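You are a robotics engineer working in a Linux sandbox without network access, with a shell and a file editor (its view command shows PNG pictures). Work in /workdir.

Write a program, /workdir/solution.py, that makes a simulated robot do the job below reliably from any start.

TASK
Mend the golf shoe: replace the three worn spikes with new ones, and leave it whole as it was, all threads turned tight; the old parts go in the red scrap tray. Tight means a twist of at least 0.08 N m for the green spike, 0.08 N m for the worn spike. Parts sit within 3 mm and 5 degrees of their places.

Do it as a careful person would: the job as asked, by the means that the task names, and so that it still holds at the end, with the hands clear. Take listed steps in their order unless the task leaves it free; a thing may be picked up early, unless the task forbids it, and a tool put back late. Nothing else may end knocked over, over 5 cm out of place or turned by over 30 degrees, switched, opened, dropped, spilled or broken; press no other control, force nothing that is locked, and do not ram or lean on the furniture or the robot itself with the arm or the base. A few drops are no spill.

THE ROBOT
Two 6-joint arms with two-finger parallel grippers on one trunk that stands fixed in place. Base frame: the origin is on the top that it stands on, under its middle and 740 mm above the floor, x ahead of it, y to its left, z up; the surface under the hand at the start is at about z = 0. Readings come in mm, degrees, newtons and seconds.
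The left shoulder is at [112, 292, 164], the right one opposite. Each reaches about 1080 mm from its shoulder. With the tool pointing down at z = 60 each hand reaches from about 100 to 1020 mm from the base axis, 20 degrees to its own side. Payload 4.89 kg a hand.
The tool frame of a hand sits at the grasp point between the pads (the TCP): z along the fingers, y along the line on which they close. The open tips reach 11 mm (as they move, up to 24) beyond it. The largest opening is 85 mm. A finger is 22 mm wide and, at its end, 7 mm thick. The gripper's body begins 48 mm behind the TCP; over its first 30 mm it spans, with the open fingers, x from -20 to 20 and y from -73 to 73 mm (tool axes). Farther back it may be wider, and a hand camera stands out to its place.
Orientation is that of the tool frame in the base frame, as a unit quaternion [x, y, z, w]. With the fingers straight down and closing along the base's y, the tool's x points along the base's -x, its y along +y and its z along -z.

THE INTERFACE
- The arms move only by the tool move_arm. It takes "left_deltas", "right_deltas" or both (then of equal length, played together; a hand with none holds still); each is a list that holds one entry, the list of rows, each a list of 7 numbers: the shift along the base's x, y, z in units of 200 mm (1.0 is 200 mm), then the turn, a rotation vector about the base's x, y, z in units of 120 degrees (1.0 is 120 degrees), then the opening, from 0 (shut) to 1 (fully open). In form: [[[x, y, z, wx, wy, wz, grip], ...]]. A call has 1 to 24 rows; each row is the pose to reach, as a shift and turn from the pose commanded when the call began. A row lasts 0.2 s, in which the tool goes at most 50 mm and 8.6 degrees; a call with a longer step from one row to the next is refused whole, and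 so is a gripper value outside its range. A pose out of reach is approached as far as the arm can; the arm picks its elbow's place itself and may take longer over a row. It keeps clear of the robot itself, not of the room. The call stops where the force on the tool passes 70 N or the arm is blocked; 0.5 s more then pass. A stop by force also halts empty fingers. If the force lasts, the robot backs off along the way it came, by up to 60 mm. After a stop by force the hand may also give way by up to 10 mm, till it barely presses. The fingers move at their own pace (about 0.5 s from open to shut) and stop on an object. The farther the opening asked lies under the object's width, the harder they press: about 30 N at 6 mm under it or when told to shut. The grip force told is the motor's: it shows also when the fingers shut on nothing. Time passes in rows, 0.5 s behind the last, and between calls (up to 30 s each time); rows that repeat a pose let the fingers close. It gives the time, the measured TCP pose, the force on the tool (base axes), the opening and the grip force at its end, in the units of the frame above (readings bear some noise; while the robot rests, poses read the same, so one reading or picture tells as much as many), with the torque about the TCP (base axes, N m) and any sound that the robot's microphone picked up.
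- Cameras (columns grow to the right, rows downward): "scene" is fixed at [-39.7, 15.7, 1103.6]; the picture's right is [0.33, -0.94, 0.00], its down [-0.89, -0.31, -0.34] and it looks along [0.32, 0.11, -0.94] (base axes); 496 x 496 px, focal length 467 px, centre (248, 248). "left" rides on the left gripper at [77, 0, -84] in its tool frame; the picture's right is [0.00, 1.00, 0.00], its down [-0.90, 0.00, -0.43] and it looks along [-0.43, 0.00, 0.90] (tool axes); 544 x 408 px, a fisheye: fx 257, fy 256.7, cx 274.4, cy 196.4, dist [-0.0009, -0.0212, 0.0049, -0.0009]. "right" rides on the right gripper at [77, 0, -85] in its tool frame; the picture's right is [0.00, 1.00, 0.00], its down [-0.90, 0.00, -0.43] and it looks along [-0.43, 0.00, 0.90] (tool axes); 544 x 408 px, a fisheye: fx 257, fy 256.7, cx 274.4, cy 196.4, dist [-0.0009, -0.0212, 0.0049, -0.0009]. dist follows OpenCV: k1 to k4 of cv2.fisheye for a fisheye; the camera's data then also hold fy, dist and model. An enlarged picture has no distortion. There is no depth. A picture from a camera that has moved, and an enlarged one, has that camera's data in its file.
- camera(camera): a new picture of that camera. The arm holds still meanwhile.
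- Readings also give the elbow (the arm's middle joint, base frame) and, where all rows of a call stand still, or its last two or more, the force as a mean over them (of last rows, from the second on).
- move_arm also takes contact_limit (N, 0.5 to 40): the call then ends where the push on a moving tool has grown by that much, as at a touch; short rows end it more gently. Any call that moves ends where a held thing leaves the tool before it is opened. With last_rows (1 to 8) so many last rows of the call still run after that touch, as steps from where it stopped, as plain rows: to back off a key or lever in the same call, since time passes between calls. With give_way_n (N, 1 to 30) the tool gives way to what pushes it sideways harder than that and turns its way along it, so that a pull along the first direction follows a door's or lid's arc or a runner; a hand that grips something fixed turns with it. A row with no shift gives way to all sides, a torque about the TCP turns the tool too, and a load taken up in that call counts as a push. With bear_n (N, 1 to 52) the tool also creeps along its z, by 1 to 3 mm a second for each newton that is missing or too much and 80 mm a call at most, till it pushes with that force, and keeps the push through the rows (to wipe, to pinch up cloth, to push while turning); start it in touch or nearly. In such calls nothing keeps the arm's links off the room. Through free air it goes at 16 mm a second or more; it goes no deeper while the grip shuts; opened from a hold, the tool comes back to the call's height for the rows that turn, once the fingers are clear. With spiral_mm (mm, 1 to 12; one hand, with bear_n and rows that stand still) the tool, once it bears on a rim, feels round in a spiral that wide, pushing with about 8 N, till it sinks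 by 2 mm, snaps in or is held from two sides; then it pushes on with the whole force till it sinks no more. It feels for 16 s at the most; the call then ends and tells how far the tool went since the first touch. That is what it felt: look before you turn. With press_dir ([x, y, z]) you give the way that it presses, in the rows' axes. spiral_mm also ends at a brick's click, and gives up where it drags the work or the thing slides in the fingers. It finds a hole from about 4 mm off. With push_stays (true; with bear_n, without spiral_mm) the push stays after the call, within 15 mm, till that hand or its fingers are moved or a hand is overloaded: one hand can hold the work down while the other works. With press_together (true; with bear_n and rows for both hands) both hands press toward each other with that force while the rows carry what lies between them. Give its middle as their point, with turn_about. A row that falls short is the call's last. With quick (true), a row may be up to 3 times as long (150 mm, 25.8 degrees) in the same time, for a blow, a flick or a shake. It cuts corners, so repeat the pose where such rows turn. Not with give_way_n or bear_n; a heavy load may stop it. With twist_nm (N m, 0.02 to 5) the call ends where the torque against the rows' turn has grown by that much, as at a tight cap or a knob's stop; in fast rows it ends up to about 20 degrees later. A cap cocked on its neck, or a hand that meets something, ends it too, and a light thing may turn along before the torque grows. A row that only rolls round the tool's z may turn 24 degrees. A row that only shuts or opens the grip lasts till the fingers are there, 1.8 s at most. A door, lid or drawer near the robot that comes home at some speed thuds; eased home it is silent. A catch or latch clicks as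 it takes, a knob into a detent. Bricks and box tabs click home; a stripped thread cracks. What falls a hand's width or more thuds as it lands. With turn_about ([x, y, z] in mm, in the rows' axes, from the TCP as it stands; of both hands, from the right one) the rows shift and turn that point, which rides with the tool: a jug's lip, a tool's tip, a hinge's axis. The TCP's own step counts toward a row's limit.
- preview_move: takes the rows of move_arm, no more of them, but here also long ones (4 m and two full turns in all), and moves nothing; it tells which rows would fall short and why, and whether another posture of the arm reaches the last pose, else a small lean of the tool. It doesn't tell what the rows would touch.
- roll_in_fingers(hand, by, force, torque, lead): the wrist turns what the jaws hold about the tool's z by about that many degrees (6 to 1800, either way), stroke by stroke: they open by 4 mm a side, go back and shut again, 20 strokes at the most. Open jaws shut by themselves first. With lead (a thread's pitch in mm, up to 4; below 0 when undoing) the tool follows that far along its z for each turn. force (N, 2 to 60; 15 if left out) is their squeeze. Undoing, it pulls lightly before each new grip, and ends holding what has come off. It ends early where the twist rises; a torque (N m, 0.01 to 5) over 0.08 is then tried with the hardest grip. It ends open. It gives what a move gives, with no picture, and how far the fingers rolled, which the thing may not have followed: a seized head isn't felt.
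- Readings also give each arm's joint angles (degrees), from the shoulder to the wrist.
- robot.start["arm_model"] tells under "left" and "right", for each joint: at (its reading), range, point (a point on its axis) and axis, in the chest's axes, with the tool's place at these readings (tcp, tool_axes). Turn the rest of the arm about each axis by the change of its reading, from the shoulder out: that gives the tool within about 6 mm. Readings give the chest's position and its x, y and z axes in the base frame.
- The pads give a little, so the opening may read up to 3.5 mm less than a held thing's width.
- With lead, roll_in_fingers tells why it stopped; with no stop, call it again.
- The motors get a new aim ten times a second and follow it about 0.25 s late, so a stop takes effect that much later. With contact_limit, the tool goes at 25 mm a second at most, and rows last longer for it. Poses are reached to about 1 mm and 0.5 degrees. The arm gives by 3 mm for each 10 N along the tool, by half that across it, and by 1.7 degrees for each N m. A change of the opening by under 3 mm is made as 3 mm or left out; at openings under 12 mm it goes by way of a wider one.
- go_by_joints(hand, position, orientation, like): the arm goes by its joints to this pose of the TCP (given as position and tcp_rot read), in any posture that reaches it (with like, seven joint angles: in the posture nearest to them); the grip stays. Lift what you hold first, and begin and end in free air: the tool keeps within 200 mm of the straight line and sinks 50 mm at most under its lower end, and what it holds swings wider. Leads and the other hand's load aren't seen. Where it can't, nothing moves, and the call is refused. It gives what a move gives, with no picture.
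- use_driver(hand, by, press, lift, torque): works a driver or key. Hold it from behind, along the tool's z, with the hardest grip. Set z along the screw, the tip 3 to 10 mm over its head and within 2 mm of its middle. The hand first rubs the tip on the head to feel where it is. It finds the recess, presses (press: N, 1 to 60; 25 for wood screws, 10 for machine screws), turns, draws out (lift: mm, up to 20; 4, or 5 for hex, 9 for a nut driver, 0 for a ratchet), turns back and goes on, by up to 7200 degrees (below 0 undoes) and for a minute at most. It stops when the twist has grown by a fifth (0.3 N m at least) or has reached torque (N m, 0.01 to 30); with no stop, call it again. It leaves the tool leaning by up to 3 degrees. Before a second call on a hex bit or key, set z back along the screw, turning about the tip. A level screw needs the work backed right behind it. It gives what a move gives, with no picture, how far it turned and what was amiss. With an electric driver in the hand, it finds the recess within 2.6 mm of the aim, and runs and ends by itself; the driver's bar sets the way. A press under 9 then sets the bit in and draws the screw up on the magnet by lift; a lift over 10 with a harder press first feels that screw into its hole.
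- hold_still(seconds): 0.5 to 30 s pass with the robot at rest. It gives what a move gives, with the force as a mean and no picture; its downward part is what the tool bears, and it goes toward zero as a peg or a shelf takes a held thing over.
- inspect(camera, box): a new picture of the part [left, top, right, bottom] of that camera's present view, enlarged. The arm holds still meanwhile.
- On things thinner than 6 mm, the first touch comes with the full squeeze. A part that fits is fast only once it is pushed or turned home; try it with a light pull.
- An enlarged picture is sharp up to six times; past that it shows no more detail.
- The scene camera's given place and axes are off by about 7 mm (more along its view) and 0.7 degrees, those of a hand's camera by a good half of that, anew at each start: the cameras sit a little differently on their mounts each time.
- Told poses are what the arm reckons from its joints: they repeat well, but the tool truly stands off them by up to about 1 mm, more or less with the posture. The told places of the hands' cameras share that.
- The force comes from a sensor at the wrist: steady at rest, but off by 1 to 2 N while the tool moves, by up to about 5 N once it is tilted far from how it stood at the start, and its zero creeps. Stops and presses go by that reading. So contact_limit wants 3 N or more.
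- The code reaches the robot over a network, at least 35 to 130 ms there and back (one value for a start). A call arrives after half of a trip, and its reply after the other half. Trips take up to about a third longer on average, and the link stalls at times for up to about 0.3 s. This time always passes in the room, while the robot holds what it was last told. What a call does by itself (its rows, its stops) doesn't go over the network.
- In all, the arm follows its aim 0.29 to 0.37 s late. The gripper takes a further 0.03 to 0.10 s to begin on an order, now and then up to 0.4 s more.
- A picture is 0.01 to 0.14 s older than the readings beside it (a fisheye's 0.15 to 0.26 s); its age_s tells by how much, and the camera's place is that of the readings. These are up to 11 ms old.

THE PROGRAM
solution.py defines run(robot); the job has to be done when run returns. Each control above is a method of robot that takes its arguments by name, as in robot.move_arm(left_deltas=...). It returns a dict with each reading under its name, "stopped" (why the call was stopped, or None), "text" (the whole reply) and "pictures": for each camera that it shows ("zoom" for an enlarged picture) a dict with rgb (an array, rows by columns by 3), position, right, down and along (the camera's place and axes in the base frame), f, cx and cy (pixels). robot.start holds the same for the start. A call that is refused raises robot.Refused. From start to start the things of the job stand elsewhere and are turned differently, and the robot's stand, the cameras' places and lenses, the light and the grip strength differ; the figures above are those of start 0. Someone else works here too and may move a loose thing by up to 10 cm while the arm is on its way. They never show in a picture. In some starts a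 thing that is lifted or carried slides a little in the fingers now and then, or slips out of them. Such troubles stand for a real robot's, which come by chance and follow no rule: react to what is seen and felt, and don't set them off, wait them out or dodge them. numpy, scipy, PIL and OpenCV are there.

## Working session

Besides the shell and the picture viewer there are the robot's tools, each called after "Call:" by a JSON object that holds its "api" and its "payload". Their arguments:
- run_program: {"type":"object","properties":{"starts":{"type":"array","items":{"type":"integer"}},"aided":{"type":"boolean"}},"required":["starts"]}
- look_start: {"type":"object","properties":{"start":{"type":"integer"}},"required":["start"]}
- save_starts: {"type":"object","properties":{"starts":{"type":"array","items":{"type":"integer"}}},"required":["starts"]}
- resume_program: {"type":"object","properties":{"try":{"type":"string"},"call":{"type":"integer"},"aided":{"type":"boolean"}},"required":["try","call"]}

Start 0 reads:
clock: 0.0
left_position: [484.6, 449.7, 425.9]
left_tcp_rot: [-0.001, 1.0, 0.0, 0.0]
left_force: [0.0, 0.1, 0.2]
left_ft_torque: [-0.01, 0.0, 0.0]
left_finger_gap: 85.2
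left_finger_force: 0.1
left_joint angles: [-22.3, -10.6, 0.0, 87.9, 77.4, 90.0, -22.3]
left_elbow: [-10.0, 384.0, 582.0]
right_position: [474.5, 9.2, 393.9]
right_tcp_rot: [0.0, 1.0, 0.0, 0.0]
right_force: [0.0, 0.1, 0.0]
right_ft_torque: [0.0, 0.01, 0.0]
right_finger_gap: 85.2
right_finger_force: 0.0
right_joint angles: [33.0, 12.8, 0.0, 68.8, 81.5, 90.0, 33.0]
right_elbow: [134.9, -363.0, 578.8]
chest position: [0.0, 0.1, 163.9]
chest axes: [[1.0, 0.0, 0.0], [0.0, 1.0, 0.0], [0.0, 0.0, 1.0]]
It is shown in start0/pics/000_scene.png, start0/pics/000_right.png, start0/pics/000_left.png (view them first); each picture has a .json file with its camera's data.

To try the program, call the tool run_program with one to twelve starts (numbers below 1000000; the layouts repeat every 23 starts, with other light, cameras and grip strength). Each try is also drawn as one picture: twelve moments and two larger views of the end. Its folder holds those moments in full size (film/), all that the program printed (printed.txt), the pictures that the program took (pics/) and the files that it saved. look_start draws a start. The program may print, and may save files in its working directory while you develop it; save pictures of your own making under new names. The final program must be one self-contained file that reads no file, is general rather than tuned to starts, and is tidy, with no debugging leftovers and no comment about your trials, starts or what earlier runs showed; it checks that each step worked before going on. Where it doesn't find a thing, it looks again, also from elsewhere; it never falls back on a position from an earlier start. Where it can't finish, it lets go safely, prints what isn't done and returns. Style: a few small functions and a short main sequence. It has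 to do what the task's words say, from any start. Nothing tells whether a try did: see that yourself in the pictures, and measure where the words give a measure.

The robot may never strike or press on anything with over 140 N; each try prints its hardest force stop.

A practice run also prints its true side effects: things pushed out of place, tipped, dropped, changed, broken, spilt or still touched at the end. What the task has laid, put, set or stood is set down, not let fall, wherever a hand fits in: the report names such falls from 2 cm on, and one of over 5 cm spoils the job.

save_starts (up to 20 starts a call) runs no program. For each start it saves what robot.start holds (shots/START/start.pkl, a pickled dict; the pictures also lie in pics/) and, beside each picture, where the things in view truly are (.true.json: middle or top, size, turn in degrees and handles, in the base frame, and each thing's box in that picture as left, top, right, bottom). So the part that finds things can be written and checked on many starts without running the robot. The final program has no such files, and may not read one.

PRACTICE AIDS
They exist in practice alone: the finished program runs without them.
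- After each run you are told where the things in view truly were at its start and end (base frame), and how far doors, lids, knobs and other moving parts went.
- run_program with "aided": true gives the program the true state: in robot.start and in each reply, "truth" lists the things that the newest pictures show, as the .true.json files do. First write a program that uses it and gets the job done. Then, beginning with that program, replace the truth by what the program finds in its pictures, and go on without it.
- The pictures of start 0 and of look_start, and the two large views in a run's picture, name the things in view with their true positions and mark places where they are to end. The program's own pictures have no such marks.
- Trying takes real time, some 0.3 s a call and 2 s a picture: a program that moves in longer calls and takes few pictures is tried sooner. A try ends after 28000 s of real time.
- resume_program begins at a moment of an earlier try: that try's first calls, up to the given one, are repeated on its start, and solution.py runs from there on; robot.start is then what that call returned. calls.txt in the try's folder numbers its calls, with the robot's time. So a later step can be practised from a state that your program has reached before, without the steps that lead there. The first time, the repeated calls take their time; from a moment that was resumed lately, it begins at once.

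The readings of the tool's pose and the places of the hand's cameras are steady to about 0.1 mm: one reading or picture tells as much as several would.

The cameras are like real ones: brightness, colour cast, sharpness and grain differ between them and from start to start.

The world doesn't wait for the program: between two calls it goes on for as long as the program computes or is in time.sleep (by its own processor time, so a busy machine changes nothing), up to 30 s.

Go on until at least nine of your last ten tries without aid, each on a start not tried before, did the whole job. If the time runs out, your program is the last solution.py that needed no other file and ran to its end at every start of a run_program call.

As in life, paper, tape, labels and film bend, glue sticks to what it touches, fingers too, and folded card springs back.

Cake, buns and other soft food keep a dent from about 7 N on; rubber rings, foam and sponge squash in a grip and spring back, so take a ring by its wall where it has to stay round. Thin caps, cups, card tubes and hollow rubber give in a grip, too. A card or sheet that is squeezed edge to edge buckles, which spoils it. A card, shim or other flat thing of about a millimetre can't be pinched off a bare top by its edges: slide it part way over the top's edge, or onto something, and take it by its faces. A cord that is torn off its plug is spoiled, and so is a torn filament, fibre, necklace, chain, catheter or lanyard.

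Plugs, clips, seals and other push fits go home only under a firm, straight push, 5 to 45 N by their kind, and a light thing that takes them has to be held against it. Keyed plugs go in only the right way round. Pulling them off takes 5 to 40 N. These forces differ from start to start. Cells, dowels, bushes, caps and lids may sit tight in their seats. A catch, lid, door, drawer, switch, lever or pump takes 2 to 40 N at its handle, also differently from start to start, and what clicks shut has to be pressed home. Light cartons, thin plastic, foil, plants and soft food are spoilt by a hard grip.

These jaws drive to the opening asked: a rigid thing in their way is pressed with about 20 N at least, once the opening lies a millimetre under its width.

```bash
cd /workdir; ls -laR . | head -50; cat start0/pics/*.json; nproc; python3 -c "import cv2,scipy,numpy;print(cv2.__version__,scipy.__version__,numpy.__version__)"; pip list 2>/dev/null
```

```text
.:
total 16
drwxr-xr-x  4 agent agent 4096 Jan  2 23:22 .
drwxr-xr-x 22 root  root  4096 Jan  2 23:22 ..
drwxr-xr-x  2 agent agent 4096 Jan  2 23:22 pics
drwxr-xr-x  3 agent agent 4096 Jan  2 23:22 start0

./pics:
total 8
drwxr-xr-x 2 agent agent 4096 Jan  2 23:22 .
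drwxr-xr-x 4 agent agent 4096 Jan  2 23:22 ..

./start0:
total 12
drwxr-xr-x 3 agent agent 4096 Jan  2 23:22 .
drwxr-xr-x 4 agent agent 4096 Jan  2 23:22 ..
drwxr-xr-x 2 agent agent 4096 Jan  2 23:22 pics

./start0/pics:
total 960
drwxr-xr-x 2 agent agent   4096 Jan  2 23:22 .
drwxr-xr-x 3 agent agent   4096 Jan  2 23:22 ..
-rw-r--r-- 1 agent agent    270 Jan  1  1970 000_left.json
-rw-r--r-- 1 agent agent 323473 Jan  1  1970 000_left.png
-rw-r--r-- 1 agent agent    269 Jan  1  1970 000_right.json
-rw-r--r-- 1 agent agent 285088 Jan  1  1970 000_right.png
-rw-r--r-- 1 agent agent    194 Jan  1  1970 000_scene.json
-rw-r--r-- 1 agent agent 349256 Jan  1  1970 000_scene.png
{"position": [407.0, 448.7, 511.9], "right": [-0.0007, 1.0, 0.0014], "down": [0.9022, 0.0001, 0.4313], "along": [0.4313, 0.0015, -0.9022], "f": 257.0, "cx": 274.4, "cy": 196.4, "fy": 256.7, "dist": [-0.0009, -0.0212, 0.0049, -0.0009], "model": "fisheye", "age_s": 0.211}{"position": [397.6, 8.5, 478.6], "right": [-0.0001, 1.0, 0.0005], "down": [0.9027, -0.0001, 0.4302], "along": [0.4302, 0.0005, -0.9027], "f": 257.0, "cx": 274.4, "cy": 196.4, "fy": 256.7, "dist": [-0.0009, -0.0212, 0.0049, -0.0009], "model": "fisheye", "age_s": 0.214}{"position": [-39.7, 15.7, 1103.6], "right": [0.3287, -0.9444, 0.0], "down": [-0.887, -0.3088, -0.3433], "along": [0.3242, 0.1129, -0.9392], "f": 466.6, "cx": 248.0, "cy": 248.0, "age_s": 0.136}2
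4.12.0 1.16.1 2.3.5
```

View /workdir/start0/pics/000_scene.png

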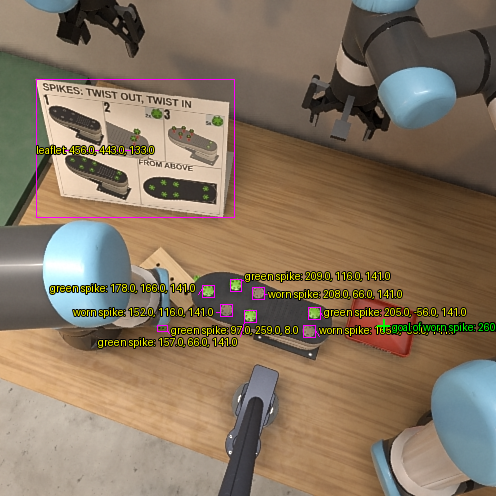

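View /workdir/start0/pics/000_right.png

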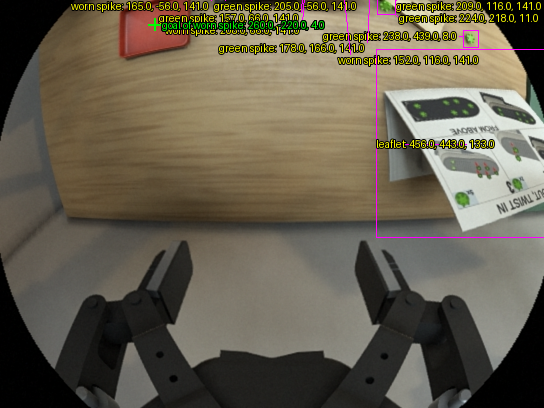

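View /workdir/start0/pics/000_left.png

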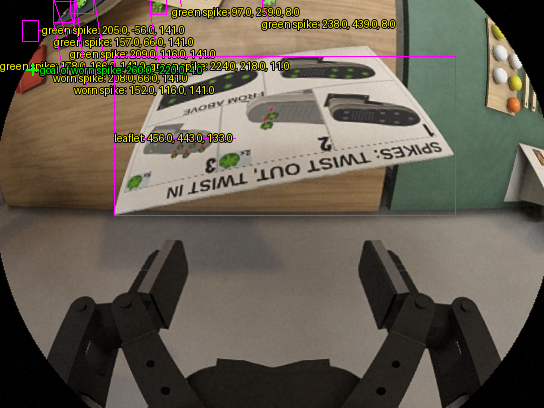

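Call:
{"api": "save_starts", "payload": {"starts": [0,1,2,3,4,5,6,7,8,9,10,11]}}

```text
shots/0: start.pkl, pics/000_scene.true.json, pics/000_right.true.json, pics/000_left.true.json
shots/1: start.pkl, pics/000_scene.true.json, pics/000_right.true.json, pics/000_left.true.json
shots/2: start.pkl, pics/000_scene.true.json, pics/000_right.true.json, pics/000_left.true.json
shots/3: start.pkl, pics/000_scene.true.json, pics/000_right.true.json, pics/000_left.true.json
shots/4: start.pkl, pics/000_scene.true.json, pics/000_right.true.json, pics/000_left.true.json
shots/5: start.pkl, pics/000_scene.true.json, pics/000_right.true.json, pics/000_left.true.json
shots/6: start.pkl, pics/000_scene.true.json, pics/000_right.true.json, pics/000_left.true.json
shots/7: start.pkl, pics/000_scene.true.json, pics/000_right.true.json, pics/000_left.true.json
shots/8: start.pkl, pics/000_scene.true.json, pics/000_right.true.json, pics/000_left.true.json
shots/9: start.pkl, pics/000_scene.true.json, pics/000_right.true.json, pics/000_left.true.json
shots/10: start.pkl, pics/000_scene.true.json, pics/000_right.true.json, pics/000_left.true.json
shots/11: start.pkl, pics/000_scene.true.json, pics/000_right.true.json, pics/000_left.true.json
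```

```bash
cd /workdir; ls -R shots | head -40; cat shots/0/pics/*scene.true.json; python3 -c "
import pickle
d=pickle.load(open('shots/0/start.pkl','rb'))
for k,v in d.items():
    if k!='pictures': print(k,':',v)
print({k:(v if k!='rgb' else v.shape) for k,v in d['pictures']['left'].items()})
"
```

```text
shots:
0
1
10
11
2
3
4
5
6
7
8
9

shots/0:
pics
start.pkl

shots/0/pics:
000_left.json
000_left.png
000_left.true.json
000_right.json
000_right.png
000_right.true.json
000_scene.json
000_scene.png
000_scene.true.json

shots/1:
pics
start.pkl

shots/1/pics:
000_left.json
000_left.png
000_left.true.json
000_right.json
000_right.png
000_right.true.json
{"time_s": 0.0, "things": [{"name": "green spike", "centre": [205.0, -56.0, 141.0], "size": [24.0, 24.0, 15.0], "yaw": -90.0, "tilt": 0, "foot_top_z": [133.0, 148.0], "box": [308, 307, 320, 319]}, {"name": "green spike", "centre": [97.0, 259.0, 8.0], "size": [24.0, 24.0, 15.0], "yaw": -170.0, "tilt": 0, "foot_top_z": [0.0, 15.0], "box": [157, 325, 167, 331]}, {"name": "green spike", "centre": [238.0, 439.0, 8.0], "size": [24.0, 24.0, 15.0], "yaw": 131.0, "tilt": 0, "foot_top_z": [0.0, 15.0]}, {"name": "green spike", "centre": [157.0, 66.0, 141.0], "size": [24.0, 24.0, 15.0], "yaw": -90.0, "tilt": 0, "foot_top_z": [133.0, 148.0], "box": [244, 310, 256, 322]}, {"name": "green spike", "centre": [209.0, 116.0, 141.0], "size": [24.0, 24.0, 15.0], "yaw": -90.0, "tilt": 0, "foot_top_z": [133.0, 148.0], "box": [230, 279, 241, 291]}, {"name": "green spike", "centre": [224.0, 218.0, 11.0], "size": [24.0, 24.0, 15.0], "yaw": 176.0, "tilt": 55, "foot_top_z": [-5.0, 27.0]}, {"name": "green spike", "centre": [178.0, 166.0, 141.0], "size": [24.0, 24.0, 15.0], "yaw": -90.0, "tilt": 0, "foot_top_z": [133.0, 148.0], "box": [202, 285, 214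, 297]}, {"name": "worn spike", "centre": [165.0, -56.0, 141.0], "size": [24.0, 24.0, 15.0], "yaw": -90.0, "tilt": 0, "foot_top_z": [133.0, 148.0], "box": [303, 325, 315, 337]}, {"name": "worn spike", "centre": [208.0, 66.0, 141.0], "size": [24.0, 24.0, 15.0], "yaw": -90.0, "tilt": 0, "foot_top_z": [133.0, 148.0], "box": [252, 287, 264, 299]}, {"name": "worn spike", "centre": [152.0, 116.0, 141.0], "size": [24.0, 24.0, 15.0], "yaw": -90.0, "tilt": 0, "foot_top_z": [133.0, 148.0], "box": [220, 304, 232, 316]}, {"name": "red scrap tray", "top": [260.0, -220.0, 4.0], "size": [136.0, 96.0], "yaw": -90.0}, {"name": "leaflet", "centre": [456.0, 443.0, 133.0], "size": [420.0, 193.0, 265.0], "yaw": -79.0, "tilt": 0, "foot_top_z": [0.0, 265.0], "box": [36, 79, 234, 217]}]}stopped : None
text : clock: 0.0
left_position: [484.6, 449.7, 425.9]
left_tcp_rot: [-0.001, 1.0, 0.0, 0.0]
left_force: [0.0, 0.1, 0.2]
left_ft_torque: [-0.01, 0.0, 0.0]
left_finger_gap: 85.2
left_finger_force: 0.1
left_joint angles: [-22.3, -10.6, 0.0, 87.9, 77.4, 90.0, -22.3]
left_elbow: [-10.0, 384.0, 582.0]
right_position: [474.5, 9.2, 393.9]
right_tcp_rot: [0.0, 1.0, 0.0, 0.0]
right_force: [0.0, 0.1, 0.0]
right_ft_torque: [0.0, 0.01, 0.0]
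right_finger_gap: 85.2
right_finger_force: 0.0
right_joint angles: [33.0, 12.8, 0.0, 68.8, 81.5, 90.0, 33.0]
right_elbow: [134.9, -363.0, 578.8]
chest position: [0.0, 0.1, 163.9]
chest axes: [[1.0, 0.0, 0.0], [0.0, 1.0, 0.0], [0.0, 0.0, 1.0]]
clock : 0.0
left_position : [484.6, 449.7, 425.9]
left_tcp_rot : [-0.001, 1.0, 0.0, 0.0]
left_force : [0.0, 0.1, 0.2]
left_ft_torque : [-0.01, 0.0, 0.0]
left_finger_gap : 85.2
left_finger_force : 0.1
left_joint angles : [-22.3, -10.6, 0.0, 87.9, 77.4, 90.0, -22.3]
left_elbow : [-10.0, 384.0, 582.0]
right_position : [474.5, 9.2, 393.9]
right_tcp_rot : [0.0, 1.0, 0.0, 0.0]
right_force : [0.0, 0.1, 0.0]
right_ft_torque : [0.0, 0.01, 0.0]
right_finger_gap : 85.2
right_finger_force : 0.0
right_joint angles : [33.0, 12.8, 0.0, 68.8, 81.5, 90.0, 33.0]
right_elbow : [134.9, -363.0, 578.8]
chest position : [0.0, 0.1, 163.9]
chest axes : [[1.0, 0.0, 0.0], [0.0, 1.0, 0.0], [0.0, 0.0, 1.0]]
arm_model : {'left': {'at': [-22.33, -10.65, 0.01, 87.95, 77.35, 90.03, -22.25], 'range': [[-170.0, 170.0], [-95.0, 112.0], [0.0, 0.0], [2.0, 164.0], [-66.0, 273.0], [-170.0, 170.0], [-175.0, 175.0]], 'point': [[60.0, 420.0, 0.0], [112.4, 292.3, 0.0], [112.4, 292.3, 0.0], [-10.0, 383.7, 417.7], [343.8, 529.0, 503.9], [392.0, 411.5, 503.9], [484.6, 449.6, 404.0]], 'axis': [[0.0, 0.0, -1.0], [-0.3799, 0.925, 0.0], [0.0, 0.0, 0.0], [-0.3799, 0.925, 0.0], [0.3799, -0.925, 0.0], [0.925, 0.3799, 0.0009], [-0.0007, -0.0009, 1.0]], 'slides': [False, False, False, False, False, False, False], 'tcp': [484.7, 449.7, 261.9], 'tool_axes': [[-1.0, -0.0013, -0.0007], [-0.0013, 1.0, 0.0009], [0.0007, 0.0009, -1.0]]}, 'right': {'at': [33.01, 12.75, 0.0, 68.81, 81.54, 89.98, 32.99], 'range': [[-170.0, 170.0], [-95.0, 112.0], [0.0, 0.0], [2.0, 164.0], [-66.0, 273.0], [-170.0,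 170.0], [-175.0, 175.0]], 'point': [[60.0, -420.0, 0.0], [-15.2, -304.3, 0.0], [-15.2, -304.3, 0.0], [134.9, -363.0, 414.6], [460.0, -151.8, 472.1], [390.9, -45.3, 472.1], [474.7, 9.2, 372.1]], 'axis': [[0.0, 0.0, 1.0], [-0.5447, 0.8386, 0.0], [0.0, 0.0, 0.0], [-0.5447, 0.8386, 0.0], [0.5447, -0.8386, 0.0], [-0.8386, -0.5447, 0.0003], [-0.0004, 0.0002, -1.0]], 'slides': [False, False, False, False, False, False, False], 'tcp': [474.6, 9.2, 230.0], 'tool_axes': [[-1.0, -0.0003, 0.0004], [-0.0003, 1.0, 0.0002], [-0.0004, 0.0002, -1.0]]}}
{'position': array([407. , 448.7, 511.9]), 'right': array([-7.0e-04,  1.0e+00,  1.4e-03]), 'down': array([9.022e-01, 1.000e-04, 4.313e-01]), 'along': array([ 0.4313,  0.0015, -0.9022]), 'f': 257.0, 'cx': 274.4, 'cy': 196.4, 'fy': 256.7, 'dist': array([-0.0009, -0.0212,  0.0049, -0.0009]), 'model': 'fisheye', 'age_s': 0.211, 'rgb': (408, 544, 3)}
```

Call:
{"api": "save_starts", "payload": {"starts": [12,13,14,15,16,17,18,19,20,21,22,23,24,25]}}

```text
shots/12: start.pkl, pics/000_scene.true.json, pics/000_right.true.json, pics/000_left.true.json
shots/13: start.pkl, pics/000_scene.true.json, pics/000_right.true.json, pics/000_left.true.json
shots/14: start.pkl, pics/000_scene.true.json, pics/000_right.true.json, pics/000_left.true.json
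shots/15: start.pkl, pics/000_scene.true.json, pics/000_right.true.json, pics/000_left.true.json
shots/16: start.pkl, pics/000_scene.true.json, pics/000_right.true.json, pics/000_left.true.json
shots/17: start.pkl, pics/000_scene.true.json, pics/000_right.true.json, pics/000_left.true.json
shots/18: start.pkl, pics/000_scene.true.json, pics/000_right.true.json, pics/000_left.true.json
shots/19: start.pkl, pics/000_scene.true.json, pics/000_right.true.json, pics/000_left.true.json
shots/20: start.pkl, pics/000_scene.true.json, pics/000_right.true.json, pics/000_left.true.json
shots/21: start.pkl, pics/000_scene.true.json, pics/000_right.true.json, pics/000_left.true.json
shots/22: start.pkl, pics/000_scene.true.json, pics/000_right.true.json, pics/000_left.true.json
shots/23: start.pkl, pics/000_scene.true.json, pics/000_right.true.json, pics/000_left.true.json
shots/24: start.pkl, pics/000_scene.true.json, pics/000_right.true.json, pics/000_left.true.json
shots/25: start.pkl, pics/000_scene.true.json, pics/000_right.true.json, pics/000_left.true.json
```

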